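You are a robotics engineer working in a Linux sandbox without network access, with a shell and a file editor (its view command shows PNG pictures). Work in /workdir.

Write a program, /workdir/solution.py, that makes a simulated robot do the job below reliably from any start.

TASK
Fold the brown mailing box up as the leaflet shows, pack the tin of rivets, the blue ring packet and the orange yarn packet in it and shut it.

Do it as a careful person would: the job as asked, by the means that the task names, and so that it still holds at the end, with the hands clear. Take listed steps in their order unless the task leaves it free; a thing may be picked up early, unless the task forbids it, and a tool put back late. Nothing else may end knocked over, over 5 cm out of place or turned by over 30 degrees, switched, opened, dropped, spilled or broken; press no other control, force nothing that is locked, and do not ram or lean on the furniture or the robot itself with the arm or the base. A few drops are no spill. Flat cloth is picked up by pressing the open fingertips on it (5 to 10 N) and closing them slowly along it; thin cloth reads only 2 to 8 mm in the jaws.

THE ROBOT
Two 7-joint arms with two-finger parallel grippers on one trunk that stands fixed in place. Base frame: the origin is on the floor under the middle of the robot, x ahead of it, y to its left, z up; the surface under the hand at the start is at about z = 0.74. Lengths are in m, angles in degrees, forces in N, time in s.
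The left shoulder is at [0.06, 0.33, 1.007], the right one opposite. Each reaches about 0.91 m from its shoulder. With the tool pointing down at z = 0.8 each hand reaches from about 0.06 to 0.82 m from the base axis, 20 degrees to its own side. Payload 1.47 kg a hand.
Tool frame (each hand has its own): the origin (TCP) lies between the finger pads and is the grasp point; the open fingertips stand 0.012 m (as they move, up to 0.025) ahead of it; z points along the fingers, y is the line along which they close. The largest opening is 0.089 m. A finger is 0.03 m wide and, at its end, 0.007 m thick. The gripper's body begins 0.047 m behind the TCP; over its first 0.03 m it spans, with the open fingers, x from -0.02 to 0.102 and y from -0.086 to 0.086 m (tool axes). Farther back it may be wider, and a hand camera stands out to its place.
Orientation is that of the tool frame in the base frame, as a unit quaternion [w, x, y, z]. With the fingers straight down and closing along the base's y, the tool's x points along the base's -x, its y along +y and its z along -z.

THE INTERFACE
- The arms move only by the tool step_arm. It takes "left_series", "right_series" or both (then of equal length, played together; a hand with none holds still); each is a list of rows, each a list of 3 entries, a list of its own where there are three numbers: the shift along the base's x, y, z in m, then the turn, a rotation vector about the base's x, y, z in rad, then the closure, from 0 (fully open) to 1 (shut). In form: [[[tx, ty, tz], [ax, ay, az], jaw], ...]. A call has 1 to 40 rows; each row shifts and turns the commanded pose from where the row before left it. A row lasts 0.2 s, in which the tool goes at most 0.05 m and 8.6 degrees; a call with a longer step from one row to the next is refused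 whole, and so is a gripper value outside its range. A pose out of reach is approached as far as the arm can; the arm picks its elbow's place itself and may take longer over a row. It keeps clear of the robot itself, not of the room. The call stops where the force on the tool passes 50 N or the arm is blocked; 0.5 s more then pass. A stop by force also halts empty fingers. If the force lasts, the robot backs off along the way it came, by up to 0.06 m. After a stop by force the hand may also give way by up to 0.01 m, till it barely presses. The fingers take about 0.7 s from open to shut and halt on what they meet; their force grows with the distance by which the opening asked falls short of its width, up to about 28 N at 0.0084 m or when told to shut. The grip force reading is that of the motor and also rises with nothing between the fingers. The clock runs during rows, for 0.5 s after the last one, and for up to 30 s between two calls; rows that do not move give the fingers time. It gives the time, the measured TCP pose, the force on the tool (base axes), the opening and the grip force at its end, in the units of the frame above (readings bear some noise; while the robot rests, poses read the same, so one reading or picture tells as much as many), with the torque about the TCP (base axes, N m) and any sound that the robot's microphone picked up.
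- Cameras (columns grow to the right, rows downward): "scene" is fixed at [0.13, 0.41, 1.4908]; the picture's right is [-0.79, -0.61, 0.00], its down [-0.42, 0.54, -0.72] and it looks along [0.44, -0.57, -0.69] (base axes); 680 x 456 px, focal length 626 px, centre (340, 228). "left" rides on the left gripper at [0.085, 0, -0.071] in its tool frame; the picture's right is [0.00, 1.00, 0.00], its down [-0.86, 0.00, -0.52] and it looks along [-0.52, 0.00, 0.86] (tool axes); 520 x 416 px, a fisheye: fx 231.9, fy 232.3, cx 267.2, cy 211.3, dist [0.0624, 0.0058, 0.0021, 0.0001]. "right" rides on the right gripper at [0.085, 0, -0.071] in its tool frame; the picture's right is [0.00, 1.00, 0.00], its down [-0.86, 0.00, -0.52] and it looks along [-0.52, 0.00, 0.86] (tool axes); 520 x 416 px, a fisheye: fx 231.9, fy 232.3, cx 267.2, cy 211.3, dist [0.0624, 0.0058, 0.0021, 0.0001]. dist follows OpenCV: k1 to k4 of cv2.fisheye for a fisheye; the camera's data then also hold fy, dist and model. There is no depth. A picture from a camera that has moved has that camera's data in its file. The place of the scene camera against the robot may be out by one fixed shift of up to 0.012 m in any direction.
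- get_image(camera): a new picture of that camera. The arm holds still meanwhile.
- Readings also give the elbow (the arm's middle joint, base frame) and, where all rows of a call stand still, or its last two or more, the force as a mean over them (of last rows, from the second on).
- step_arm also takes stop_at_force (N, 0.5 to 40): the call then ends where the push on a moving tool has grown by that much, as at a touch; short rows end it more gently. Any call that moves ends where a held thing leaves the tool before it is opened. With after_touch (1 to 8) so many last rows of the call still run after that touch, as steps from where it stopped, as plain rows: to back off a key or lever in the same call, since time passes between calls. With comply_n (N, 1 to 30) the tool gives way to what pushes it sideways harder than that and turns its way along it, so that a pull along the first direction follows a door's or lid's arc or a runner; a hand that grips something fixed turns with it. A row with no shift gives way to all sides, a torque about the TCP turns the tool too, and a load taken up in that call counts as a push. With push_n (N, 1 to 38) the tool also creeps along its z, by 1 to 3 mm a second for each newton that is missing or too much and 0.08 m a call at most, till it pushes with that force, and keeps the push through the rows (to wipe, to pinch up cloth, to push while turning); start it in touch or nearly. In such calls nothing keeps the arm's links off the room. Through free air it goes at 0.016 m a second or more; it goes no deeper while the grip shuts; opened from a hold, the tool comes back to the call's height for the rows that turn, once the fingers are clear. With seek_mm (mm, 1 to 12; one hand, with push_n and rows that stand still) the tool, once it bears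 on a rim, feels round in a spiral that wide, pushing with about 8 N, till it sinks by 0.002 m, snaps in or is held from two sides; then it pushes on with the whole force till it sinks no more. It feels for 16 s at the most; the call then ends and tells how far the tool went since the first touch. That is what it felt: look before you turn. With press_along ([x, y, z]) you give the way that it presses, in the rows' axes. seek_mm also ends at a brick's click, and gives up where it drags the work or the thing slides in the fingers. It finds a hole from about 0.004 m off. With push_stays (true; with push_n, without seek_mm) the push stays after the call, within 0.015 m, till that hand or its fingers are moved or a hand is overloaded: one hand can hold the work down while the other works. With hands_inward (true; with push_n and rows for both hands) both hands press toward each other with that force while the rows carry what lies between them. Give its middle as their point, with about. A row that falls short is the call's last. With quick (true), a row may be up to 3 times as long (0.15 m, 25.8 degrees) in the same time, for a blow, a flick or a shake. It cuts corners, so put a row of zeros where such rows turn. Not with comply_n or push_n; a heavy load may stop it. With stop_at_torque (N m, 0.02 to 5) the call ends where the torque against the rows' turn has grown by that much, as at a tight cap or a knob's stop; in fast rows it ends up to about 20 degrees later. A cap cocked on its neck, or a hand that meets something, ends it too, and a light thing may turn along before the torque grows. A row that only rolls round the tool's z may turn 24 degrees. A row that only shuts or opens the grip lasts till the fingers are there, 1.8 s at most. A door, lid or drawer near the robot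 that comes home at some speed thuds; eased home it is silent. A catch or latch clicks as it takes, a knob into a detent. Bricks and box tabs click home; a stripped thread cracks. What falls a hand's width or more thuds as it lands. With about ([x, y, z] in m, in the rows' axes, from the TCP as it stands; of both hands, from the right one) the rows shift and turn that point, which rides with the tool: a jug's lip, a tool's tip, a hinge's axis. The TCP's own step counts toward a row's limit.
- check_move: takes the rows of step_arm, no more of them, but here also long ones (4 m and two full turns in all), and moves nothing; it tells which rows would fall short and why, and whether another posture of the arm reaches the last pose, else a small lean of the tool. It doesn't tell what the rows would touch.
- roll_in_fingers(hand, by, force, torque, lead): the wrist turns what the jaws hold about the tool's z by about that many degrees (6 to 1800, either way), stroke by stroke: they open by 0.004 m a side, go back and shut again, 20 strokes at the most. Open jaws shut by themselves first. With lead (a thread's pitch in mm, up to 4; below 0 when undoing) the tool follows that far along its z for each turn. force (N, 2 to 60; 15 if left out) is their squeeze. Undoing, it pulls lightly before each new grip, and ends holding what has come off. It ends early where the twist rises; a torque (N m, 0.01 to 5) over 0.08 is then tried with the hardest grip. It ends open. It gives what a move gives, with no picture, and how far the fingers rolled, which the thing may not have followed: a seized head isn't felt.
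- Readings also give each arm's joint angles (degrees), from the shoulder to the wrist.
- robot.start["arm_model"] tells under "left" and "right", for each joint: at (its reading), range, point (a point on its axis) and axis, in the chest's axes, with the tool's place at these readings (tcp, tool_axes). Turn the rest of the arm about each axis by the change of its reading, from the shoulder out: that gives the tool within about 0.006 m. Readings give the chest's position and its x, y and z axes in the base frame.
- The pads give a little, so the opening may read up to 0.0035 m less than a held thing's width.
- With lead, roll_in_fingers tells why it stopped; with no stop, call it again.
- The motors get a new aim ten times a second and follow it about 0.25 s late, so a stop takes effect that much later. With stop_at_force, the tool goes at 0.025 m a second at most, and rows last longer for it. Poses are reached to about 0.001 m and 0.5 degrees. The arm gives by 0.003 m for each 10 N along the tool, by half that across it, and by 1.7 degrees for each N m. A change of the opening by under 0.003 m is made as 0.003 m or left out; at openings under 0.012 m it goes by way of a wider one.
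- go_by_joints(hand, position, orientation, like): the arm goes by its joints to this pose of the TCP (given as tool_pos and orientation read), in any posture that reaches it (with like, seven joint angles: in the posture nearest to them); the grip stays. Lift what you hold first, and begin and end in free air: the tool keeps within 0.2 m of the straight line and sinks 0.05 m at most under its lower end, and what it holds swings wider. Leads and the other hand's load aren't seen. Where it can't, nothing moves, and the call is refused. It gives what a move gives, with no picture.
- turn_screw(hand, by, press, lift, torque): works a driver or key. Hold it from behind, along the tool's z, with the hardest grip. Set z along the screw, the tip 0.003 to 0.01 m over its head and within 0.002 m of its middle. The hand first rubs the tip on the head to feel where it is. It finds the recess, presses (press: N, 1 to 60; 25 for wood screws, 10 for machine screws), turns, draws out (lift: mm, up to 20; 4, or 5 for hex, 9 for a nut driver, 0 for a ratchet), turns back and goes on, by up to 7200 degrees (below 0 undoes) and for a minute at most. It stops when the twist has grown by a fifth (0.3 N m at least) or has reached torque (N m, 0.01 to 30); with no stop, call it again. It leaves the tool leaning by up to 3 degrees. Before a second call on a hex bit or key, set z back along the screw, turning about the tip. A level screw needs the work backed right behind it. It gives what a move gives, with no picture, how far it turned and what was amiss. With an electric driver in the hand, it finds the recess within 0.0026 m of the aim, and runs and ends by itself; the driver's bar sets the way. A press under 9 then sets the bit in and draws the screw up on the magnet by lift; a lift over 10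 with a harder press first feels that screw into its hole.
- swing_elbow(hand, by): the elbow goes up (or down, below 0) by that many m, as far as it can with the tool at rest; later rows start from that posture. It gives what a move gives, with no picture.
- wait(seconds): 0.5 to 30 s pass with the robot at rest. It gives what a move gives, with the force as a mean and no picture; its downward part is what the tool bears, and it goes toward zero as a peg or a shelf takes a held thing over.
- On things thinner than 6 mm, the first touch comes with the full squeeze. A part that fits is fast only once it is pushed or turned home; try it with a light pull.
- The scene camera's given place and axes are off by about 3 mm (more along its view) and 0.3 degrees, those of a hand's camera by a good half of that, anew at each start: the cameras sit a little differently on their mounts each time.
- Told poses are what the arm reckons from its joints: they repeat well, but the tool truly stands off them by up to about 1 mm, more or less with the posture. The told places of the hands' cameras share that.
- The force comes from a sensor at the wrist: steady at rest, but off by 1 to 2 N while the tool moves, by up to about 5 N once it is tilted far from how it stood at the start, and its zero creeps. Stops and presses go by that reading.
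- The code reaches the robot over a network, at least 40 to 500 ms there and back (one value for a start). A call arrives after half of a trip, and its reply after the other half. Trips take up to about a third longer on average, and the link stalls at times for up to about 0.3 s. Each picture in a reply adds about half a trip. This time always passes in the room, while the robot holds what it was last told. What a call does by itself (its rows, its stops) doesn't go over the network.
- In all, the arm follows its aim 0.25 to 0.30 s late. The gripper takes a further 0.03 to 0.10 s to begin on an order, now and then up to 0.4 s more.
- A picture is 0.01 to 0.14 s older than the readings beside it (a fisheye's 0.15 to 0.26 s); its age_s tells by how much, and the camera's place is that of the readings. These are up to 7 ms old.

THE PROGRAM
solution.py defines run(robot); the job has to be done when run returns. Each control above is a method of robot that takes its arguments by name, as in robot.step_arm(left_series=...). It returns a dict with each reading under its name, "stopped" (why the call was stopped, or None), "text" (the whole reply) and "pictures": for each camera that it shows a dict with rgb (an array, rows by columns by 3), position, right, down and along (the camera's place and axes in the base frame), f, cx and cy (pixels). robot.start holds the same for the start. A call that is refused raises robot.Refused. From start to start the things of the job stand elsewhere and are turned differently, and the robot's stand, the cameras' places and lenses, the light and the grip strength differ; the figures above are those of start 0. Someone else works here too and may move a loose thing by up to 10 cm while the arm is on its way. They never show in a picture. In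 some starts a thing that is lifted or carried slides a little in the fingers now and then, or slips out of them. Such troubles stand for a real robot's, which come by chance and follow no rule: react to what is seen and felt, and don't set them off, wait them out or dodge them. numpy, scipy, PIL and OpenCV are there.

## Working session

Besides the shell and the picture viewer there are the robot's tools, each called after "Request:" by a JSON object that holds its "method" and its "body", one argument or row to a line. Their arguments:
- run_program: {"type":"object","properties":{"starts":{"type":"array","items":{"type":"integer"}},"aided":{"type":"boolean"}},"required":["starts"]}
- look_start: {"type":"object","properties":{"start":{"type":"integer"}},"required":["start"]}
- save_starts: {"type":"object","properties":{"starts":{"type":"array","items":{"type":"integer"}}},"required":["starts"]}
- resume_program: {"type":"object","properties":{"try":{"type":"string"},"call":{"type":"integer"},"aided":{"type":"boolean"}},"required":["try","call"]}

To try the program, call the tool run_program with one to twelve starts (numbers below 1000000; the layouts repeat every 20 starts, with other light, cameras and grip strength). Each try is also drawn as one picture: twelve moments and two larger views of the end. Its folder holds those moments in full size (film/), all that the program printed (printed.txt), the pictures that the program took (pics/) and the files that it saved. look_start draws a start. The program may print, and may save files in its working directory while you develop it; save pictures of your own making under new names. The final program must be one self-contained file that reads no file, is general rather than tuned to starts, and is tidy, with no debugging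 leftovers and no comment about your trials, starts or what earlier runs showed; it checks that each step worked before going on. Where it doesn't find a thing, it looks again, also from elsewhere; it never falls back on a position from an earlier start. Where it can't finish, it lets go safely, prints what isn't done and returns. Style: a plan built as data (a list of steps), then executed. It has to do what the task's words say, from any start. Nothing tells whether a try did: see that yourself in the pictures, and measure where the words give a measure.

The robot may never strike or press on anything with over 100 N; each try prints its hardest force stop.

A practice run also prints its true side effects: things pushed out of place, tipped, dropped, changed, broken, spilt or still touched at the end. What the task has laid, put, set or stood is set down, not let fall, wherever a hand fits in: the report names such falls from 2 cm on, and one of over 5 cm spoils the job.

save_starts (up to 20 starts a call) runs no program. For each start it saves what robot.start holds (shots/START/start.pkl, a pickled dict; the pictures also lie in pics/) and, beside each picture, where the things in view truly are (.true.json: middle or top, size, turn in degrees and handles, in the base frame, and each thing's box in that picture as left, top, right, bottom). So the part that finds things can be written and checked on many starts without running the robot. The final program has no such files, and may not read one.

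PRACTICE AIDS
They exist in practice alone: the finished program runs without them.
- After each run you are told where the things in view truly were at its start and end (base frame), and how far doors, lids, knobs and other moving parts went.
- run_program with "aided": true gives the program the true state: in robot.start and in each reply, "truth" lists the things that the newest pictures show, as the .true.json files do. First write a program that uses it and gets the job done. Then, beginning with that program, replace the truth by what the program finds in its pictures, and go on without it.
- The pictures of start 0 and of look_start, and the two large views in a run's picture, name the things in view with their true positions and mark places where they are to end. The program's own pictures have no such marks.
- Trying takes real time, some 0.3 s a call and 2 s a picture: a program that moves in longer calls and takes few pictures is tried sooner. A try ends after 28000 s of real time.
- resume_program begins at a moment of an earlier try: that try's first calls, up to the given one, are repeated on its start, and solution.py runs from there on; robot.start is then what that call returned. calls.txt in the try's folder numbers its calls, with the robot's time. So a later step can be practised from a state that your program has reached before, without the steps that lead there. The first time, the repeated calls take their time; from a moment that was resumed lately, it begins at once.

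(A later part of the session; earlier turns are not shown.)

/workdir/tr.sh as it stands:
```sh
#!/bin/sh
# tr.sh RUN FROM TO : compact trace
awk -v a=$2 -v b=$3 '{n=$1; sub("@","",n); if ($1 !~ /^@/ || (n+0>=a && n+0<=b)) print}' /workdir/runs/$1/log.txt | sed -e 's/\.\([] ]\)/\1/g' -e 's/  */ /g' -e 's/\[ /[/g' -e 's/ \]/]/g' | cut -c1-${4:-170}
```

```bash
cd /workdir && grep -H Could runs/072_*/log.txt | cut -c1-170; for s in 100 420 440; do echo == $s; ./tr.sh 072_start$s 0 999 220 | awk '/^8 /{p=1;next} p' | awk '/l\[-4[0-9.]* -[78][0-9.]* [0-9.]*\] g([0-9]|1[0-9]) /{q=1} q||/Could/' | sed -e 's/err\[\([^]]*\)\]/e[\1]/' -e 's/nfe=/e=/' -e 's/ffe=//' -e 's/ fs=/\//' | awk '/Could|^9 /{print; exit} {print}' | cut -c1-190; done
```

```text
runs/072_start100/log.txt:Could not fold up the far side: the panel's edge slipped off the finger
runs/072_start100/log.txt:Could not fold up the far side: the panel's edge slipped off the finger
runs/072_start420/log.txt:Could not roll the front over and lock its tabs: the tabs did not click into their slots
== 100
 @257 l[-42.1 -72.8 9.2] g9 F[0.2 2.6 0.3] r[-5.8 73 27.3] g91 F[-2.3 -0.7 15.8] e[-0.3 -0.5] 0.1 fw=90.4 wt=63.2 iw=116.4 ns=92.0/92.0 e=89.8 89.8
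 @258 l[-42.1 -72.8 9.1] g9 F[-0.1 2.7 0.3] r[-5.8 73 27.3] g91 F[-2.4 -0.8 15.6] e[-0.3 -0.5] 0.1 fw=90.4 wt=63.4 iw=116.3 ns=92.0/92.0 e=89.8 89.8
 @259 l[-42.4 -73.4 9] g9 F[0.1 -0.3 0.1] r[58.2 -19.4 101.8] g0 F[0.6 0 0.2] e[-0.3 -1.5] 0.1 fw=90.4 wt=63.4 iw=116.3 ns=92.0/92.0 e=89.8 89.8
 @260 l[-42.5 -73.5 9.1] g10 F[-0.1 -0.1 0] r[58 -19.3 101.6] g0 F[0.7 -0.1 -0.1] e[-0.3 -1.5] 0.1 fw=90.4 wt=58.9 iw=118.7 ns=87.7/87.7 e=89.9 89.9
 @261 l[-42.6 -73.5 9.1] g10 F[-0.1 -0.4 0.2] r[58.4 -67.5 100.9] g0 F[0.8 0.2 0] e[-0.3 -1.5] 0.1 fw=90.5 wt=59.1 iw=118.7 ns=87.8/87.8 e=89.9 89.9
 @262 l[-42.6 -73.6 9] g10 F[-0.3 -0.7 0.1] r[57.9 -67.2 47.8] g0 F[-0.2 0.4 1] e[-0.3 -1.5] 0.1 fw=90.4 wt=59.3 iw=118.5 ns=87.9/87.9 e=89.9 89.9
 @263 l[-42.6 -73.5 9] g10 F[-0.4 -0.9 0.2] r[57.9 -67.4 47.5] g0 F[1.1 0.8 3.7] e[-0.3 -1.5] 0.1 fw=90.4 wt=59.3 iw=118.5 ns=87.9/87.9 e=89.9 89.9
 @264 l[-42.7 -73.7 9] g10 F[-0.9 -0.9 0.2] r[58.2 -67.9 47.2] g0 F[3.6 1.5 9.3] e[-0.3 -1.5] 0.1 fw=90.4 wt=60.3 iw=117.6 ns=87.9/87.9 e=89.8 89.8
 @265 l[-42.7 -73.7 9] g10 F[-1.4 -1.1 0.1] r[58.1 -67.5 46.9] g0 F[3.2 0.9 11.6] e[-0.3 -1.5] 0.1 fw=90.3 wt=62.8 iw=115.6 ns=88.0/88.0 e=89.8 89.8
 @266 l[-42.8 -73.7 9] g10 F[-1.7 -1.2 0.2] r[58 -67.6 46.4] g0 F[3.7 1.6 14.7] e[-0.3 -1.5] 0.1 fw=90.0 wt=67.0 iw=111.7 ns=88.1/88.1 e=89.6 89.6
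 @267 l[-42.8 -73.7 9] g10 F[-1.8 -1.3 0.1] r[58.1 -67.3 46.2] g0 F[1.3 0.9 14] e[-0.3 -1.5] 0.1 fw=90.0 wt=68.7 iw=110.2 ns=88.2/88.2 e=89.6 89.6
 @268 l[-42.8 -73.8 8.9] g9 F[-1.4 -0.5 0.1] r[58.1 -67.1 46.1] g0 F[1.3 0.4 14.1] e[-0.3 -1.5] -0.1 fw=90.0 wt=70.1 iw=110.1 ns=88.3/88.3 e=89.6 89.6
 @269 l[-42.1 -73.5 9] g10 F[-0.2 -0.1 0.1] r[58.2 -67.1 45.6] g0 F[-0.2 0.8 13.1] e[-0.3 -1.5] -0.1 fw=90.0 wt=73.8 iw=104.9 ns=88.5/88.5 e=89.6 89.6
 @270 ['heard: click, click']
 @270 l[-42.1 -73.7 9.1] g10 F[-0.4 -0.2 -0.3] r[57.9 -67.4 44.9] g0 F[3.2 1.7 19.8] e[-0.3 -1.5] 0.1 fw=89.5 wt=80.5 iw=98.5 ns=88.8/88.8 e=89.6 89.6
 @271 l[-42.1 -73.8 9.1] g10 F[-0.4 -0.9 0] r[57.9 -67.4 44.5] g0 F[3.4 2.2 23.5] e[-0.3 -1.5] 0.1 fw=89.5 wt=82.7 iw=96.8 ns=88.8/88.8 e=89.6 89.6
 @272 l[-42.1 -73.6 9.2] g10 F[-0.4 -0.8 0.1] r[57.9 -67.1 44.5] g0 F[0.7 0.7 23.5] e[-0.3 -1.5] 0.1 fw=89.5 wt=83.5 iw=96.5 ns=88.8/88.8 e=89.6 89.6
 @273 l[-42 -73.6 9.2] g10 F[-0.4 -0.7 0.2] r[57.9 -67 44.1] g0 F[2 1.3 26.6] e[-0.3 -1.5] 0.1 fw=89.6 wt=87.2 iw=93.4 ns=89.0/89.0 e=89.6 89.6
 @274 l[-42.4 -73.6 18.7] g80 F[-0.2 -0.4 0.2] r[57.8 -66.9 43.7] g0 F[1.6 1.1 26] e[-0.3 -1.5] 0.1 fw=89.7 wt=90.7 iw=89.9 ns=89.2/89.2 e=89.6 89.6
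 @275 l[-42.8 -73.5 18.3] g80 F[0 -0.5 0.2] r[58.1 -44.8 99.5] g0 F[0.1 -0.4 -0.2] e[-0.3 -1.5] 0.1 fw=89.3 wt=89.2 iw=89.9 ns=89.3/89.3 e=89.6 89.6
 @276 e[-0.3 -1.5] 0.1 fw=89.3 wt=89.2 iw=89.9 ns=89.3/89.3 e=89.6 89.6
 @277 e[-0.3 -1.5] 0.1 fw=89.3 wt=89.2 iw=89.9 ns=89.3/89.3 e=89.6 89.6
9 nd lock its tabs @235 t537 [548 -127 178] ag[1.0] cl14 F4/27 j4 63/111 j5 18/53 j6 36/24 j7 116/104 | e[-0 -0.9] 1.0 nbe=88 fbe=88 fw=89/85
== 420
 @215 l[-42.5 -72.5 9.4] g11 F[-1.6 1.3 -0.1] r[-3.3 71.9 33] g92 F[3 -1.4 19.2] e[-3 0.4] -0.1 fw=90.2 wt=60.9 iw=116.1 ns=92.0/92.0 e=89.7 89.7
 @216 l[-42.5 -73.6 9.4] g9 F[-1.3 1.4 -0.2] r[-3.4 72 33] g92 F[2.9 -1.3 19.5] e[-3 0.4] -0.1 fw=90.5 wt=61.5 iw=118.1 ns=92.0/92.0 e=89.9 89.9
 @217 l[-42.5 -73.5 9.3] g9 F[-0.2 -0.3 -0.3] r[56.7 -19.2 101.9] g0 F[0.3 -0.5 0] e[-3 0.4] -0.3 fw=90.5 wt=61.5 iw=118.0 ns=92.0/92.0 e=89.9 89.9
 @218 l[-42.6 -73.5 9.3] g10 F[0.2 -0.2 -0.5] r[56.8 -19.2 101.9] g0 F[0.4 -0.4 0.2] e[-3 0.4] -0.1 fw=90.6 wt=59.8 iw=119.3 ns=89.7/89.6 e=90.0 90.0
 @219 l[-42.7 -73.6 9.3] g9 F[0 -0.3 -0.9] r[57.4 -68.1 101.7] g0 F[0.5 -0.2 0.1] e[-3 0.4] -0.3 fw=90.6 wt=60.1 iw=119.2 ns=89.7/89.6 e=90.0 90.0
 @220 l[-42.8 -73.6 9.2] g9 F[-0.4 -0.8 -0.7] r[56.9 -67.2 50.1] g0 F[-0.2 0.7 0.8] e[-3 0.4] -0.3 fw=90.5 wt=60.7 iw=118.8 ns=89.7/89.6 e=90.0 90.0
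 @221 l[-42.8 -73.6 9.2] g9 F[-0.4 -0.7 -0.6] r[56.8 -67.4 49.9] g0 F[0.9 0.8 3.2] e[-3 0.4] -0.3 fw=90.5 wt=60.7 iw=118.7 ns=89.7/89.6 e=90.0 90.0
 @222 l[-42.8 -73.7 9.2] g9 F[-1.2 -0.8 -0.9] r[56.7 -68.1 49.4] g0 F[3.5 1.4 8.8] e[-3 0.4] -0.3 fw=90.5 wt=61.6 iw=117.9 ns=89.7/89.6 e=89.9 89.9
 @223 l[-42.9 -73.7 9.2] g9 F[-1.6 -0.9 -0.7] r[56.7 -68 49.1] g0 F[2.6 1.2 12.4] e[-3 0.4] -0.3 fw=90.3 wt=64.5 iw=115.3 ns=89.2/89.1 e=89.8 89.8
 @224 l[-42.9 -73.7 9.2] g10 F[-2 -0.8 -0.6] r[56.7 -67.9 48.5] g0 F[2.5 1.1 13.9] e[-3 0.4] -0.3 fw=90.1 wt=66.9 iw=113.0 ns=88.7/88.1 e=89.7 89.7
 @225 l[-42.9 -73.6 9.2] g10 F[-2 -1 -0.6] r[56.7 -67.7 48.4] g0 F[1.2 0.4 14.5] e[-3 0.4] -0.3 fw=90.1 wt=67.8 iw=112.1 ns=88.2/88.2 e=89.7 89.7
 @226 l[-42.9 -73.6 9.2] g9 F[-1.3 -0.4 -0.5] r[56.7 -67.7 48.4] g0 F[1.1 0.3 14.4] e[-3 0.4] -0.3 fw=90.1 wt=68.2 iw=111.9 ns=88.2/88.2 e=89.7 89.7
 @227 l[-42.5 -73.9 9.2] g12 F[-1.1 -1.2 -0.3] r[56.5 -67.5 48.1] g0 F[0.7 0.4 13.6] e[-4 -0.6] 0.6 fw=89.6 wt=70.8 iw=106.2 ns=88.3/88.3 e=89.7 89.7
 @228 l[-42.4 -73.7 9.2] g12 F[-1.3 -0.5 -0.3] r[56.5 -67.5 48] g0 F[3.6 1.7 20.4] e[-4 -0.6] -0.1 fw=89.6 wt=70.8 iw=106.1 ns=88.3/88.3 e=89.7 89.7
 @229 l[-42.4 -73.7 9.2] g12 F[-1.3 -0.2 -0.3] r[56.5 -67.6 47.9] g0 F[4.9 3.2 25.2] e[-4 -0.6] -0.1 fw=89.6 wt=70.8 iw=106.1 ns=88.3/88.3 e=89.7 89.7
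 @230 l[-42.4 -73.7 9.2] g12 F[-1.1 -0 -0.1] r[56.5 -67.5 48] g0 F[0.9 0.3 24.6] e[-4 -0.6] -0.1 fw=89.6 wt=70.8 iw=106.1 ns=88.3/88.3 e=89.7 89.7
 @231 l[-42.4 -73.7 9.2] g12 F[-1.4 -0.2 -0.3] r[56.5 -67.5 47.9] g0 F[2.4 1.3 28.4] e[-4 -0.6] -0.1 fw=89.6 wt=70.8 iw=106.1 ns=88.3/88.3 e=89.7 89.7
 @232 l[-42.2 -73.1 19.1] g80 F[0 -0.3 -0.5] r[56.5 -67.5 47.9] g0 F[2.5 1.1 28.2] e[-4 -0.6] -0.1 fw=89.6 wt=70.8 iw=106.1 ns=88.3/88.3 e=89.7 89.7
 @233 l[-42.6 -72.8 18.6] g80 F[-0.1 -0 -0.5] r[57.9 -45 99.9] g0 F[-0.3 0.1 -0.1] e[-5 -0.6] -0.3 fw=51.8 wt=38.2 iw=66.7 ns=76.3/76.8 e=81.1 80.3
Could not roll the front over and lock its tabs: the tabs did not click into their slots
== 440
 @215 l[-42.3 -72.2 9.3] g10 F[-0.7 2.4 0.2] r[-5.5 72.3 29.8] g91 F[-1.6 -1.3 14.1] e[-1.7 0.8] 0.0 fw=90.2 wt=63.2 iw=115.2 ns=92.0/92.0 e=89.7 89.7
 @216 l[-42.2 -72.4 9.1] g9 F[0.4 2.2 0.7] r[-5.4 72.4 29.8] g91 F[-1.5 -1.3 14.1] e[-1.7 0.8] 0.0 fw=90.4 wt=63.6 iw=116.2 ns=92.0/92.0 e=89.8 89.8
 @217 l[-42.3 -73.7 8.9] g9 F[0.1 -0.5 -0.2] r[57.6 -19.2 101.4] g0 F[0.4 0 0.2] e[-1.6 -0.2] 0.0 fw=90.4 wt=63.6 iw=116.1 ns=92.0/92.0 e=89.8 89.8
 @218 l[-42.5 -73.5 8.8] g11 F[0.1 -0.4 -0.1] r[57.4 -19 101.3] g0 F[0.3 0.2 0.1] e[-1.6 -1.2] 0.0 fw=90.4 wt=58.8 iw=118.6 ns=87.8/87.7 e=89.9 89.9
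 @219 l[-42.6 -73.6 8.9] g10 F[0.2 -0.2 -0.2] r[58 -67.2 101.2] g0 F[0.3 0.2 0.4] e[-1.6 -1.2] 0.0 fw=90.4 wt=58.9 iw=118.7 ns=87.8/87.8 e=89.9 89.9
 @220 l[-42.6 -73.6 8.9] g10 F[0 -0.8 -0.3] r[57.9 -66.8 48.3] g0 F[-0.2 0.6 0.5] e[-1.6 -1.2] 0.0 fw=90.4 wt=59.2 iw=118.5 ns=87.9/87.9 e=89.9 89.9
 @221 l[-42.6 -73.6 8.8] g10 F[0 -0.7 0] r[58 -67.3 48.2] g0 F[1.2 0.8 3.6] e[-1.6 -1.2] -0.5 fw=90.4 wt=59.2 iw=118.5 ns=87.9/87.9 e=89.9 89.9
 @222 l[-42.7 -73.7 8.8] g10 F[-1.1 -0.8 -0.1] r[58 -68.2 48.2] g0 F[3.6 1.7 8.9] e[-1.6 -1.2] -0.5 fw=90.4 wt=60.2 iw=117.6 ns=87.9/87.9 e=89.8 89.8
 @223 l[-42.8 -73.7 8.8] g10 F[-1.5 -1.2 -0.1] r[57.9 -67.8 47.8] g0 F[2.8 0.6 10.9] e[-1.6 -1.2] -0.5 fw=90.2 wt=62.8 iw=115.4 ns=88.0/88.0 e=89.7 89.7
 @224 l[-42.8 -73.8 8.8] g10 F[-1.7 -1.4 0] r[57.5 -67.7 47.4] g0 F[2.1 0.6 13.5] e[-1.6 -1.2] -0.5 fw=90.0 wt=66.8 iw=111.7 ns=88.1/88.1 e=89.6 89.6
 @225 l[-42.8 -73.8 8.8] g10 F[-1.9 -1.4 -0.2] r[57.5 -67.6 47] g0 F[1.8 1.5 14.8] e[-1.6 -1.2] -0.5 fw=90.0 wt=71.2 iw=107.7 ns=88.3/88.3 e=89.6 89.6
 @226 l[-42.8 -73.9 8.8] g10 F[-1.3 -0.8 -0.2] r[57.7 -67.2 46.5] g0 F[1.7 1.6 14.8] e[-1.6 -1.2] -0.6 fw=89.9 wt=75.5 iw=104.8 ns=88.6/88.6 e=89.6 89.6
 @227 ['heard: click, click']
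 @227 l[-42 -73.6 9] g10 F[0.1 -0.7 -0.2] r[57.7 -67.1 45.9] g0 F[1.2 1.3 13.8] e[-1.6 -1.2] -0.6 fw=89.9 wt=80.1 iw=98.9 ns=88.8/88.8 e=89.6 89.6
 @228 l[-41.9 -73.6 9] g10 F[-0.1 -0.9 0] r[57.7 -67.3 45.7] g0 F[2.7 1.6 20] e[-1.6 -1.2] -0.6 fw=89.5 wt=80.1 iw=98.9 ns=88.8/88.8 e=89.6 89.6
 @229 l[-41.9 -73.7 9] g10 F[-0.4 -1.1 -0.3] r[57.7 -67.4 45.5] g0 F[2.8 1.2 22.6] e[-1.6 -1.2] -0.6 fw=89.5 wt=82.1 iw=97.1 ns=88.8/88.8 e=89.6 89.6
 @230 l[-41.9 -73.6 9] g10 F[-0.3 -1 -0.3] r[57.4 -67.6 45] g0 F[2.1 1.2 24.9] e[-1.6 -1.2] -0.6 fw=89.5 wt=84.5 iw=96.0 ns=88.9/88.9 e=89.6 89.6
 @231 l[-41.9 -73.6 9.1] g10 F[-0.4 -1 -0.2] r[57.4 -67.2 44.7] g0 F[2.8 1.7 26.6] e[-1.6 -1.2] -0.6 fw=89.6 wt=89.9 iw=90.7 ns=89.1/89.1 e=89.6 89.6
 @232 l[-42 -73.3 18] g80 F[0.3 -0.4 -0.2] r[57.3 -67.3 44.6] g0 F[2.5 1.6 26.2] e[-1.6 -1.2] -0.6 fw=89.6 wt=91.1 iw=89.5 ns=89.3/89.3 e=89.6 89.6
 @233 l[-42.4 -73.3 17.6] g80 F[0.1 -0.4 -0.1] r[57.4 -45.1 100.5] g0 F[-0.2 -0.2 -0.2] e[-1.6 -1.2] -0.6 fw=89.4 wt=90.0 iw=89.1 ns=89.4/89.4 e=89.6 89.6
 @234 e[-1.6 -1.2] -0.6 fw=89.4 wt=90.0 iw=89.1 ns=89.4/89.4 e=89.6 89.6
 @235 e[-1.6 -1.2] -0.6 fw=89.4 wt=90.0 iw=89.1 ns=89.4/89.4 e=89.6 89.6
9 nd lock its tabs @193 t540 [549 -126 178] ag[1.0] cl14 F4/28 j4 63/111 j5 18/54 j6 35/25 j7 115/105 | e[0.8 -0.9] 0.2 nbe=87 fbe=88 fw=89/85
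```

```bash
cd /workdir; ls; wc -l src/*.py; cat src/e_skills.py
```

```text
build.sh
dev.py
dry.py
e1.py
e_skills_g.bak
ed.py
geo.py
last.sh
lib.py
lk.py
logs.sh
mk.sh
pics
runs
shots
show.py
sol_062.py
sol_068.py
solution.py
src
src_060
src_062
src_068
st1.py
st2.py
st3.py
st4.py
start0
sum.sh
survey.py
t1.py
t10.py
t11.py
t12.py
t13.py
t14.py
t15.py
t16.py
t17.py
t18.py
t19.sh
t2.py
t20.py
t21.py
t22.py
t23.py
t3.py
t4.py
t5.py
t6.py
t7.py
t8.py
t9.py
t9.sh
t9b.sh
tools_m.py
tr.sh
v
vt.py
  186 src/a_geometry.py
  248 src/b_vision.py
  177 src/c_hands.py
   70 src/d_job.py
  118 src/dev.py
  452 src/e_skills.py
   72 src/f_plan.py
 1323 total


# ---------------------------------------------------------------- working the card

SOFT, FIRM = vec(0.7, 0.7, 0.5), vec(0.35, 0.35, 0.3)
HOLD, PUSH = 26, 15
HOLDING = {"left": pointing_down(FRONT, 22, FRONT), "right": pointing_down(BACK, 22, BACK)}


def spoke(way, angle):
    """The unit vector along a panel that lay this way and is folded up by this angle."""
    return level(way) * np.cos(np.radians(angle)) + UP * np.sin(np.radians(angle))


def survey(job):
    """Bring the arms into a good posture, and find the blank and the table's edge."""
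    hands = job.hands
    for hand, spot in zip(HANDS, VIEWPOINTS[0]):
        hands.go(hand, hands.aim[hand]._replace(place=vec(400, 1.2 * spot[1], 350), gap=0.0))
    for hand in HANDS:
        hands.jump(hand, hands.aim[hand]._replace(axes=pointing_down(0)))
    job.find(())
    job.edge = table_edge(job.shots, job.box["x"] - 60)


def calibrate(job):
    """Learn how the cameras sit on the hands, by seeing the flat blank from several sides."""
    box, views = job.box, []
    for camera in (FRONT, FAR, BACK):
        job.look_over_box(camera)
        views.append(job.shots)
        if not job.settle(box, ()) or np.linalg.norm(job.box.origin - box.origin) > 15:
            raise Setback("the blank has moved")
    for hand, error in mounting_errors(job.box, dict(zip(HANDS, zip(*views)))).items():
        job.hands.mounting[hand] += error
    job.look()


def touch_card(hands, hand, pose):
    """Lower the shut fingertips toward a pose on the table till they touch the card that lies there."""
    hands.go(hand, moved(pose, 60 * UP), still=2)
    hands.tare(hand)
    if not hands.go(hand, moved(pose, -6 * UP), touch=3) or hands.pose(hand).place[2] > pose.place[2] + 18:
        raise Setback("the card is not where it was seen")


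def hold(hands, hand, pose, force):
    """Hold the box down, building the force up bit by bit so that it doesn't slide."""
    touch_card(hands, hand, pose)
    for share in (0.45, 0.8, 1, 1, 1):
        hands.go(hand, hands.bearing(hand, share * force * UP, FIRM), step=3)


def things_beside(job, margin):
    """Points that the box has to stay to the right of."""
    items = filter(None, (sight(item, job.shots, job.middle, 420) for item in ITEMS))
    return np.vstack([clutter(job.box, job.shots, job.edge) - (0, margin), *(seen.place[:2] - (0, 75) for seen in items)])


def roomy_place(job, things, inset, y):
    """The box set square so far in from the table's edge, at this y or as far left as the things allow."""
    goal = job.box.but({"x": max(job.edge + inset, 420), "y": 0, "yaw": 180})
    for slab in goal.slabs():
        abreast = things[(things[:, 0] > slab[:, 0].min() - 30) & (things[:, 0] < slab[:, 0].max() + 30)]
        y = min([y, *(abreast[:, 1] - slab[:, 1].max())])
    return goal.but({"y": y})


def drag(job, goal):
    """Drag the box toward a place with one hand pressed on the floor and one on the lid, if both reach."""
    hands, box = job.hands, job.box
    spots = {"left": vec(0, -15, 0), "right": vec(0, 193, 0)}
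    shift, twist = goal.origin - box.origin, wrap(goal["yaw"] - box["yaw"])
    if hands.arms["left"].span(box.world(spots["left"]))[0] > 800:
        spots, twist = {"right": vec(0, 15, 0)}, 0
    lengths = {hand: np.linalg.norm(box.moved(shift, twist).world(spot) - box.world(spot)) for hand, spot in spots.items()}
    longest = max(1, *lengths.values())
    stages = [box.moved(part * shift, part * twist) for part in np.linspace(0, min(1, 150 / longest), 5)]
    ways = {}
    for hand, spot in spots.items():
        # The fingertips slide ahead of the card by nearly a third of its way.
        slip = 0.3 * (stages[-1].world(spot) - box.world(spot)) @ stages[2].axes
        axes = stages[2].axes.T @ hands.arms[hand].reaching([stage.world(spot) for stage in stages])
        ways[hand] = [stage.tip(spot + part * slip, axes) for stage, part in zip(stages, np.linspace(-0.5, 0.5, 5))]
    hands.above(**{hand: way[0] for hand, way in ways.items()})
    for hand, way in ways.items():
        touch_card(hands, hand, way[0])
    # The hand with the shorter way presses less, so that the box can turn under it.
    pressed = {hand: hands.aim[hand].place - (0.5 + 2 * lengths[hand] / longest) * UP - way[0].place
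               for hand, way in ways.items()}
    job.box = stages[-1]
    hands.move(step=5, swing=2, **{hand: [moved(pose, pressed[hand]) for pose in way] for hand, way in ways.items()})


def slide(job, goal):
    """Drag the box till it is at a place; it goes left last, past what lies there."""
    for drags in range(10):
        across, along, _ = np.abs(goal.origin - job.box.origin)
        twist = abs(wrap(goal["yaw"] - job.box["yaw"]))
        if max(across, along, 3 * twist) < max(10, 3 * drags):
            return
        waypoint = goal.but({"y": min(max(job.box["y"], -270), goal["y"])})
        with suppress(Setback):
            drag(job, goal if across < 40 and twist < 12 else waypoint)
        job.look()
    raise Setback("the box would not slide to its place")


def bring_near(job, spot, reach, insets, margin, y, always=False):
    """Slide the box so that a spot of it is in reach of the left shoulder, no nearer the table's edge than need be."""
    def in_reach(box):
        return job.hands.arms["left"].span(box.world((*spot, 0)))[0] < reach

    if always or not in_reach(job.box):
        things = things_beside(job, margin)
        goals = [roomy_place(job, things, inset, y) for inset in insets]
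        slide(job, next(filter(in_reach, goals), goals[-1]))


def lift_edge(job, hand, camera, hinge, way, length, angles):
    """Raise a flat panel a little by the friction of a finger's pad on its edge, while the other hand holds."""
    hands, holder, heading = job.hands, OTHER[hand], way + job.box["yaw"]

    def at(reach, height):
        return job.box.pad(hinge + level(way) * reach + UP * height, pointing_down(camera, 7, way), 62, way)

    hands.go(hand, at(length + 7, 60))
    hands.ease(hand, at(length + 7, 8))
    hands.go(hand, at(length + 7, -0.7), step=5, still=1)
    # The fingertip is to skim the table; bearing on it, it would jam.
    skimming = np.clip(0.22 * hands.force(hand)[2] - 1.3, -1, 0.9)
    hands.go(hand, at(length + 7, skimming), at(length - 6, skimming), step=7)
    hands.go(holder, hands.bearing(holder, HOLD * UP - 0.6 * PUSH * level(heading), FIRM), step=3)
    for angle in angles:
        height = hands.pose(hand).place[2] - at(0, 0.8).place[2]
        step = length * (spoke(heading, angle) - spoke(heading, np.degrees(np.arcsin(np.clip(height / length, 0, 1)))))
        force = spoke(heading, angle) * PUSH - spoke(heading, angle + 90) * min(220, 15 * angle) / length
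        counter = HOLD * UP - 0.75 * (force - force[2] * UP)
        hands.move(step=4, **{hand: [hands.bearing(hand, force, SOFT, step)],
                              holder: [hands.bearing(holder, counter, FIRM)]})
        if hands.force(hand) @ spoke(heading, angle) < 0.35 * PUSH:
            raise Setback("the panel's edge slipped off the finger")
    hands.move(step=6, **{hand: [at(length + 8, 8 + height / 2)], holder: [hands.bearing(holder, 20 * UP, FIRM)]})


def push_over(job, hand, camera, hinge, way, length, over, pause, gap):
    """Get a fingertip under a panel that is a little raised, and bend it well past where it is to stay."""
    hands, box = job.hands, job.box

    def at(reach, height, lean=17):
        return box.pad(hinge + level(way) * reach + UP * height, pointing_down(camera, lean, way), gap, way)

    def behind(angle):
        point = spoke(0, angle) * (length - 10) + spoke(0, angle - 90) * CARD / 2
        return at(point[0], point[2] + CARD / 2, np.interp(angle, (50, 110), (17, 12)))

    if hands.aim[hand].place[2] > 100:
        hands.go(hand, at(length + 8, 60))
        hands.ease(hand, at(length + 8, 5))
    hands.go(hand, at(length + 8, 5), at(length - 10, 5), step=10)
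    hands.go(hand, *map(behind, np.linspace(15, over, 9)), step=7)
    hands.wait(pause)
    hands.go(hand, *map(behind, np.linspace(over, 45, 5)), step=12)
    hands.go(hand, at(length + 8, 110))


def fold_up(job, panel, spot, lean, camera, lift_at, push_at, over, pause, gap=62):
    """Fold up a panel of the floor or the lid with the right hand, while the left holds at a spot."""
    _, way, offset, outline = PANELS[panel]
    length = max(np.array(outline) @ level(way)[:2]) - offset
    hinge = [level(way) * offset + np.abs(level(way + 90)) * along for along in (lift_at, push_at)]
    hands, holding = job.hands, job.box.tip((*spot, 0), pointing_down(FRONT, lean, FRONT))
    beside = job.box.pad(hinge[0] + level(way) * (length + 8), pointing_down(camera, 7, way), 62, way)
    hands.above(left=holding, right=beside)
    hold(hands, "left", holding, HOLD)
    if job.box[panel] < 13:
        lift_edge(job, "right", camera, hinge[0], way, length, (1, 6, 13, 22, 32, 42))
    push_over(job, "right", camera, hinge[1], way, length, over, pause, gap)


def fold_ears(job, end, over, pause):
    """Bend in the two ears at the front or the back end, while the other hand holds the floor."""
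    hands, box = job.hands, job.box
    hand, spot, name = ("left", (0, 25), "front") if end == FRONT else ("right", (0, -18), "back")
    lean = np.clip((hands.arms[hand].span(box.world(110 * level(end)))[0] - 560) / 4, 0, 28)
    holder, axes = OTHER[hand], pointing_down(end, lean, end)
    finger = np.array([(x, y, z) for z, width, depth in ((0, 16, 6), (-7, 9, 12), (-22, 9, 12), (-22, 16, 6))
                       for x in (-width, width) for y in (-depth, depth)]) @ axes.T

    def behind(side, angle, height=18):
        """The pose at which the fingers just touch the ear of this side, bent by this angle."""
        way = PANELS[side][1]
        up, inward = spoke(way, box[side]), spoke(way, box[side] + 90)
        along, ahead = (turn(np.cross(level(end), inward), angle) @ v for v in (level(end), inward))
        point = level(way) * 76.5 + level(end) * 73.5 + UP * CARD / 2 + 20 * up + 36 * along
        point -= ahead * ((finger @ ahead).max() + CARD / 2)
        return box.tip((*point[:2], max(point[2], height + lean / 6)), axes)

    hands.above(**{hand: behind("far side", -14), holder: box.tip((*spot, 0), HOLDING[holder])})
    hold(hands, holder, box.tip((*spot, 0), HOLDING[holder]), 20)
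    for side in ("far side", "near side"):
        hands.go(hand, behind(side, -14, 80), behind(side, -14, 58))
        hands.ease(hand, behind(side, -14))
        hands.go(hand, *(behind(side, angle) for angle in np.linspace(0, over, 12)), step=12, still=1)
        hands.wait(pause)
        hands.go(hand, *(behind(side, angle) for angle in np.linspace(over, 62, 5)), behind(side, 62, 80), step=20)


def raise_front(job):
    """Swing the whole front up by its far edge, which creases the front wall and the wall top."""
    hands, box = job.hands, job.box

    def at(y, z, lean=10):
        return box.pad((0, y, z), pointing_down(FAR, lean, FRONT), 62, FRONT)

    hands.above(left=at(-178, 0), right=box.tip((0, 25, 0), HOLDING["right"]))
    hold(hands, "right", box.tip((0, 25, 0), HOLDING["right"]), HOLD)
    if 2 * box["front wall"] + box["wall top"] < 13:
        lift_edge(job, "left", FAR, vec(0, -124.5, 0), FRONT, 46.5, (1, 6, 13, 22, 32, 42, 52))
    else:
        hands.go("left", at(-180, 60, 20))
    hands.go("left", at(-180, 5, 20), at(-158, 5, 25), at(-150, 18, 30), step=10)
    hands.go("left", at(-141, 42, 28), at(-121, 64, 18), at(-89.5, 75), at(-70, 76), at(-56, 74), step=7)
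    hands.wait(4)
    hands.go("left", at(-90, 82), at(-120, 78), at(-165, 70), at(-165, 120), step=15)


def roll_wall(job):
    """Roll the front over the ears, pinch it till the tabs are at their slots, and press them home."""
    hands, box = job.hands, job.box

    def hook(y, z):
        return box.tip((0, y, z), pointing_down(FRONT, 12, FRONT))

    def claw(y, z, lean, gap):
        return box.pad((-42, y, z), pointing_down(FAR, lean, FRONT), gap, FRONT)

    def on_ears(z):
        return box.tip((0, 75, z), pointing_down(BACK), WIDEST)

    def on_top(y, z):
        return box.tip((57, y, z), pointing_down(BACK, 25, 80))

    def pinch(*gaps):
        for gap in gaps:
            hands.go("left", hands.aim["left"]._replace(gap=gap), still=4)

    # Pressing on the back ears keeps both sides upright.
    hands.above(left=hook(-165, 0), right=on_ears(0))
    hands.move(left=[hook(-165, 110)], right=[on_ears(70)])
    hands.ease("right", on_ears(58))
    hands.go("right", on_ears(46), on_ears(26), step=3, still=2)
    if hands.force("right")[2] < 4:
        raise Setback("the back ears are not under the fingers")
    for _ in range(3):
        hands.go("right", hands.bearing("right", 19 * UP, FIRM * UP), step=3)

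    hands.go("left", hook(-165, 50))
    hands.go("left", hook(-138, 58), hook(-110, 68), hook(-80, 66), hook(-58, 57), hook(-42, 47), hook(-25, 43),
             hook(-21, 36), hook(-25, 28), hook(-32, 20), hook(-39, 15), step=6, still=1)
    job.box = box.but({"wall top": 38, "inner wall": 58})
    hands.wait(4)
    hands.go("left", hook(-28, 26), hook(-22, 40), hook(-30, 58), hook(-55, 76), hook(-75, 90), hook(-110, 110), step=10)
    hands.go("left", claw(-122, 95, 25, 86), claw(-122, 34, 25, 86))
    for stage in ((-100, 37, 25, 78), (-80, 38, 25, 62), (-79.5, 34, 20, 50), (-79.5, 24, 15, 46),
                  (-79.5, 16, 10, 37), (-79.5, 11, 5, 26), (-79, 9, 0, 18), (-78.5, 9, 0, 10)):
        hands.go("left", claw(*stage), step=6, swing=3, still=2)
    hands.heard = ""
    pinch(0.0)
    if not 6 < hands.pose("left").gap < 12:
        raise Setback("the inner wall did not come up to the slots")

    # The tabs sink only once the sides are free and the pinch is slack.
    hands.go("right", on_ears(100), on_top(-20, 104), step=25)
    pinch(10.5)
    hold(hands, "right", on_top(-68, 44), 18)
    pinch(0.0, 10.5)
    for force in (26, 30, 30, 30):
        hands.go("right", hands.bearing("right", force * UP, FIRM), step=3)
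    pinch(80.0)
    hands.go("right", on_top(-45, 100), step=20)
    if "click" not in hands.heard:
        raise Setback("the tabs did not click into their slots")


def crease_back_wall(job):
    """Hold the lid flat and tip the tray up on end, which creases the back wall."""
    hands, box = job.hands, job.box

    def at(y, tilt):
        return box.heel(tipped((0, y, 22), tilt), pointing_down(FRONT, np.interp(tilt, (40, 92), (20, 5)), FRONT))

    hands.above(left=at(-88, 0), right=box.tip((0, 150, 0), HOLDING["right"]))
    hold(hands, "right", box.tip((0, 150, 0), HOLDING["right"]), 22)
    hands.go("left", raised(at(-88, 0), 90))
    hands.ease("left", at(-88, 0))
    hands.go("left", at(-68, 0), step=10, still=1)
    hands.go("left", *(at(-68 - tilt / 45, tilt) for tilt in (10, 25, 40, 55, 70, 82, 92)), step=10)
    hands.wait(8)
    hands.go("left", *(at(-70, tilt) for tilt in (80, 65, 50, 40)), at(-110, 40), step=20)


def lower_tray(job):
    """Press the tipped tray down, so that the lid rises instead."""
    hands, box = job.hands, job.box

    def at(z, tilt):
        return box.tip(tipped((0, -73, z), tilt), pointing_down(FRONT, 10, FRONT))

    hands.above(left=at(75, box["tilt"]), right=box.tip((0, 260, 0), pointing_down(FAR)))
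    hands.go("left", at(75, box["tilt"]), *(at(47, tilt) for tilt in np.linspace(box["tilt"], 0, 5)), step=15, still=1)


def on_lid(angle, along):
    """A point on the lid's outer face; the back wall and then the lid take the angle between them."""
    wall = min(angle, 90)
    return vec(0, 76.5, CARD / 2) + 45.5 * spoke(BACK, wall) + along * spoke(BACK, angle) + spoke(BACK, angle - 90) * CARD / 2


def shut_lid(job):
    """Swing the lid over with the right hand, while the left tucks its flap in behind the front wall."""
    hands, box = job.hands, job.box
    start = min(box["back wall"], 55)

    def pushing(angle, along, lean):
        axes = pointing_down(BACK, lean, BACK)
        if angle < 90 - lean:
            return box.heel(on_lid(angle, 142) + axes[:, 2] * (142 - along), axes)
        return box.heel(on_lid(angle, along), axes)

    def front(y, z):
        return box.heel((0, y, z), pointing_down(FRONT, 25, FRONT))

    def tucking(angle, bend, along):
        hinge = on_lid(angle, 142) + spoke(BACK, angle + 90) * CARD / 2
        return front(*(hinge + along * spoke(BACK, angle + bend) + spoke(BACK, angle + bend - 90) * CARD / 2)[1:])

    behind = moved(pushing(start, 124, 20), box.axes @ vec(0, 30, 0))
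    hands.above(left=front(-88, 0), right=behind)
    hands.go("left", front(-88, 60))
    hands.ease("left", front(-88, 25))
    hands.go("left", front(-78, 25))
    hands.ease("right", behind)
    stages = [(angle, 124, 20) for angle in np.linspace(start, 90, 5)]
    stages += [(105, 105, 20), (120, 85, 20), (130, 70, 20), (140, 58, 20), (150, 48, 15), (158, 45, 10)]
    hands.go("right", *(pushing(*stage) for stage in stages), step=12, still=1)
    hands.go("left", front(-100, 30), front(-105, 72), tucking(158, 55, 26), tucking(158, 80, 25),
             tucking(158, 104, 24), step=12, still=1)
    for angle, tuck in ((163, tucking(163, 104, 22)), (168, tucking(168, 104, 22)), (172, front(-63.5, 55)),
                        (176, front(-66, 55))):
        hands.move(left=[tuck], right=[pushing(angle, 45, 5)], step=5, still=1)
    hands.go("left", front(-90, 65), front(-100, 100), front(-190, 110))
    hands.go("right", pushing(180, 45, 0), pushing(184, 45, 0), step=3, still=2)
    hands.go("right", pushing(168, 60, 0), pushing(174, 125, 0), step=15)
    hands.go("right", pushing(181, 125, 0), step=3, still=4)


# ---------------------------------------------------------------- packing

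GRIP_HEIGHT, CARRY_HEIGHT, OVER_WALL = 8, 32, 61


def grip_on(job, item, seen, height):
    """The open hand's pose over an item: its fingers clear of the box's walls, its camera to the left of the leaflet."""
    liked = min(65, job.hands.arms["left"].span(seen.place)[1] + 105)

    def pose(quarters):
        closed = Box().tip(seen.place + height * UP, pointing_down(seen.yaw + 90 * quarters), min(item.size))
        return closed._replace(gap=max(item.size) + 22.0)

    def cost(quarters):
        place, axes, gap = pose(quarters)
        corners = job.box.local(place + np.array([(x, y * (gap / 2 + 5), 0) for x in (-16, 0, 16) for y in (-1, 1)]) @ axes.T)
        room = np.abs(np.abs(corners[:, :2]).max(1) - 74).min()
        return abs(wrap(seen.yaw + 90 * quarters - liked)) + 20 * max(0, 13 - room)

    return pose(min(range(4), key=cost))


def check_grip(hands, item):
    if not min(item.size) - 7 < hands.pose("left").gap < max(item.size) + 3:
        raise Setback(f"the {item.name} is not between the fingers")


def pick_up(job, item, seen):
    """Come down on an item, looking again on the way, and grip it."""
    hands, height = job.hands, 130
    hands.above(left=grip_on(job, item, seen, height), right=job.box.tip((0, 250, 0), pointing_down(FAR)))
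    for _ in range(6):
        hands.go("left", grip_on(job, item, seen, height), still=2)
        before, seen = seen, sight(item, [hands.shot("left")], seen.place, 140) or seen
        shift = np.linalg.norm(seen.place - before.place)
        if height < 130 and shift < 8:
            break
        height = 62 if shift < 30 else 130
    hands.go("left", grip_on(job, item, seen, height), still=1)
    hands.ease("left", grip_on(job, item, seen, GRIP_HEIGHT))
    hands.go("left", hands.aim["left"]._replace(gap=0.0), still=4)
    check_grip(hands, item)
    job.picked_at = hands.aim["left"]


def set_down(job, pose):
    """Lower what the left hand holds till it rests, let go and rise."""
    hands, job.picked_at = job.hands, None
    hands.tare("left")
    hands.go("left", moved(pose, -5 * UP), touch=3)
    hands.go("left", hands.aim["left"]._replace(gap=hands.pose("left").gap + 11), still=3)
    hands.go("left", moved(hands.aim["left"], 90 * UP), step=20)


def lies_inside(box, item, seen):
    """Whether an item lies in the box, clear of where the wings and the flap come down."""
    x, y, _ = box.local(seen.place)
    return abs(x) < 70 - min(item.size) / 2 and min(item.size) / 2 - 62 < y < 60


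def pack(job, item, spot, camera):
    """Carry an item low over the table and the front wall, and set it down at its spot in the box."""
    hands, box = job.hands, job.box
    seen = job.seek(item)
    if not lies_inside(box, item, seen):
        pick_up(job, item, seen)
        width = hands.pose("left").gap

        def at(y, height):
            return box.tip((spot[0], y, height), pointing_down(camera), width)._replace(gap=0.0)

        if box.local(job.picked_at.place)[1] < -125:
            ways = [[moved(job.picked_at, (CARRY_HEIGHT - GRIP_HEIGHT) * UP), at(-135, CARRY_HEIGHT)], [at(-122, OVER_WALL)]]
        else:
            ways = [[moved(job.picked_at, (OVER_WALL - GRIP_HEIGHT) * UP)], []]
        ways[1] += [at(min(spot[1], -20), OVER_WALL), at(spot[1], CARRY_HEIGHT + 6)]
        for way in ways:
            hands.go("left", *way, step=20, still=2)
            check_grip(hands, item)
        set_down(job, at(spot[1], CARD + GRIP_HEIGHT - BOARD))
        job.look()
    if not lies_inside(job.box, item, job.seek(item)):
        raise Setback(f"the {item.name} does not lie in the box")


def let_go(job):
    """Put a held item back where it was taken from, and free the hands of anything else."""
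    hands = job.hands
    if job.picked_at and hands.grips("left"):
        hands.go("left", raised(hands.aim["left"], 90), raised(job.picked_at, 90), still=1)
        set_down(job, job.picked_at)
    job.picked_at = None
    for hand in filter(hands.grips, HANDS):
        hands.go(hand, hands.aim[hand]._replace(gap=80.0), still=4)
    hands.above()
```

```bash
cd /workdir; cat src/f_plan.py; cat build.sh; cat ed.py; cat tr.sh
```

```text
# ---------------------------------------------------------------- the plan

# result gives for each crease the angle it should spring back to, and the least and the most that will do.
Step = namedtuple("Step", "name action settings result")
TRIES = 5

SIDE_FOLD = dict(spot=(0, -18), lean=22, camera=BACK, lift_at=12, push_at=35, over=133, pause=8)
WING_FOLD = dict(lean=17, camera=BACK, lift_at=205, push_at=226, over=165, pause=8)
FLAP_FOLD = dict(spot=(24, 175), lean=17, camera=FAR, lift_at=-35, push_at=-35, over=120, pause=2, gap=34)
SQUARE = (90, 90, 90)

PLAN = [
    Step("find the blank", survey, {}, {}),
    Step("bring the blank within reach", bring_near,
         dict(spot=(0, -18), reach=755, insets=(135, 85), margin=35, y=-130, always=True), {}),
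    Step("calibrate the cameras", calibrate, {}, {}),
    Step("fold up the near side", fold_up, dict(panel="near side", **SIDE_FOLD), {"near side": (75, 62, 100)}),
    Step("fold up the far side", fold_up, dict(panel="far side", **SIDE_FOLD), {"far side": (75, 62, 100)}),
    Step("fold in the back ears", fold_ears, dict(end=BACK, over=155, pause=6),
         {"near back ear": (88, 50, 130), "far back ear": (88, 50, 130)}),
    Step("fold in the front ears", fold_ears, dict(end=FRONT, over=138, pause=4),
         {"near front ear": (79, 50, 130), "far front ear": (79, 50, 130)}),
    Step("fold up the front wall", raise_front, {}, {"front wall": (50, 25, 75), "wall top": (10, -20, 70)}),
    Step("bring the front within reach", bring_near, dict(spot=(-45, -73), reach=685, insets=(120, 70), margin=18, y=-130), {}),
    Step("roll the front over and lock its tabs", roll_wall, {},
         {"front wall": (90, 75, 125), "wall top": SQUARE, "inner wall": SQUARE, "near side": SQUARE,
          "far side": SQUARE, "near front ear": SQUARE, "far front ear": SQUARE}),
    Step("bring the lid within reach", bring_near, dict(spot=(0, 168), reach=745, insets=(120, 70), margin=18, y=-90), {}),
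    Step("crease the back wall", crease_back_wall, {}, {"tilt": (40, 25, 60)}),
    Step("fold up the near wing", fold_up, dict(panel="near wing", spot=(-8, 168), **WING_FOLD), {"near wing": (95, 80, 125)}),
    Step("fold up the far wing", fold_up, dict(panel="far wing", spot=(8, 168), **WING_FOLD), {"far wing": (95, 80, 125)}),
    Step("fold up the lid's flap", fold_up, dict(panel="flap", **FLAP_FOLD), {"flap": (65, 45, 100)}),
    Step("set the tray down", lower_tray, {}, {"tilt": (0, -6, 6), "back wall": (41, 25, 70)}),
    Step("pack the tin of rivets", pack, dict(item=TIN, spot=(-33, 24), camera=FAR), {}),
    Step("pack the blue ring packet", pack, dict(item=BLUE, spot=(33, 22), camera=FAR), {}),
    Step("pack the orange yarn packet", pack, dict(item=ORANGE, spot=(-8, -31), camera=FRONT), {}),
    Step("shut the lid", shut_lid, {}, {"back wall": (90, 75, 105), "lid": (90, 72, 115), "flap": SQUARE}),
]


def carry_out(job, step):
    """Do a step and check what came of it, a few times if need be. Tells whether it is done."""
    measured = [name for name, (_, least, most) in step.result.items() if least < most]
    for attempt in range(TRIES):
        try:
            if attempt:
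                let_go(job)
                job.look(measured)
            step.action(job, **step.settings)
            job.box = job.box.but({name: angles[0] for name, angles in step.result.items()})
            if measured:
                job.look(measured)
            for name in measured:
                if not step.result[name][1] <= job.box[name] <= step.result[name][2]:
                    raise Setback(f"the {name} stands at {job.box[name]:.0f} degrees")
            return True
        except (Setback, job.hands.robot.Refused) as trouble:
            print(f"Could not {step.name}: {trouble}")
    return False


def run(robot):
    job = Job(robot)
    for number, step in enumerate(PLAN):
        if not carry_out(job, step):
            print("Not done:", "; ".join(rest.name for rest in PLAN[number:]))
            with suppress(Setback, robot.Refused):
                let_go(job)
            return
    print("The box is folded, packed and shut.")
#!/bin/sh
# build.sh            -> final;  build.sh 'RESUME=None;LAST=99;TRACE=();TRIES=3' -> dev
cd /workdir; cat src/a_*.py src/b_*.py src/c_*.py src/d_*.py src/e_*.py src/f_*.py > solution.py
if [ -n "$1" ]; then cat src/dev.py >> solution.py; echo "RESUME=None;LAST=99;TRACE=()" >> solution.py; echo "$1" >> solution.py; fi
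python -c "exec(open('solution.py').read())"
def sub(p,*pairs):
    p='/workdir/src/'+p; s=open(p).read()
    for a,b in pairs:
        assert a in s,a
        s=s.replace(a,b)
    open(p,'w').write(s)
#!/bin/sh
# tr.sh RUN FROM TO : compact trace
awk -v a=$2 -v b=$3 '{n=$1; sub("@","",n); if ($1 !~ /^@/ || (n+0>=a && n+0<=b)) print}' /workdir/runs/$1/log.txt | sed -e 's/\.\([] ]\)/\1/g' -e 's/  */ /g' -e 's/\[ /[/g' -e 's/ \]/]/g' | cut -c1-${4:-170}
```

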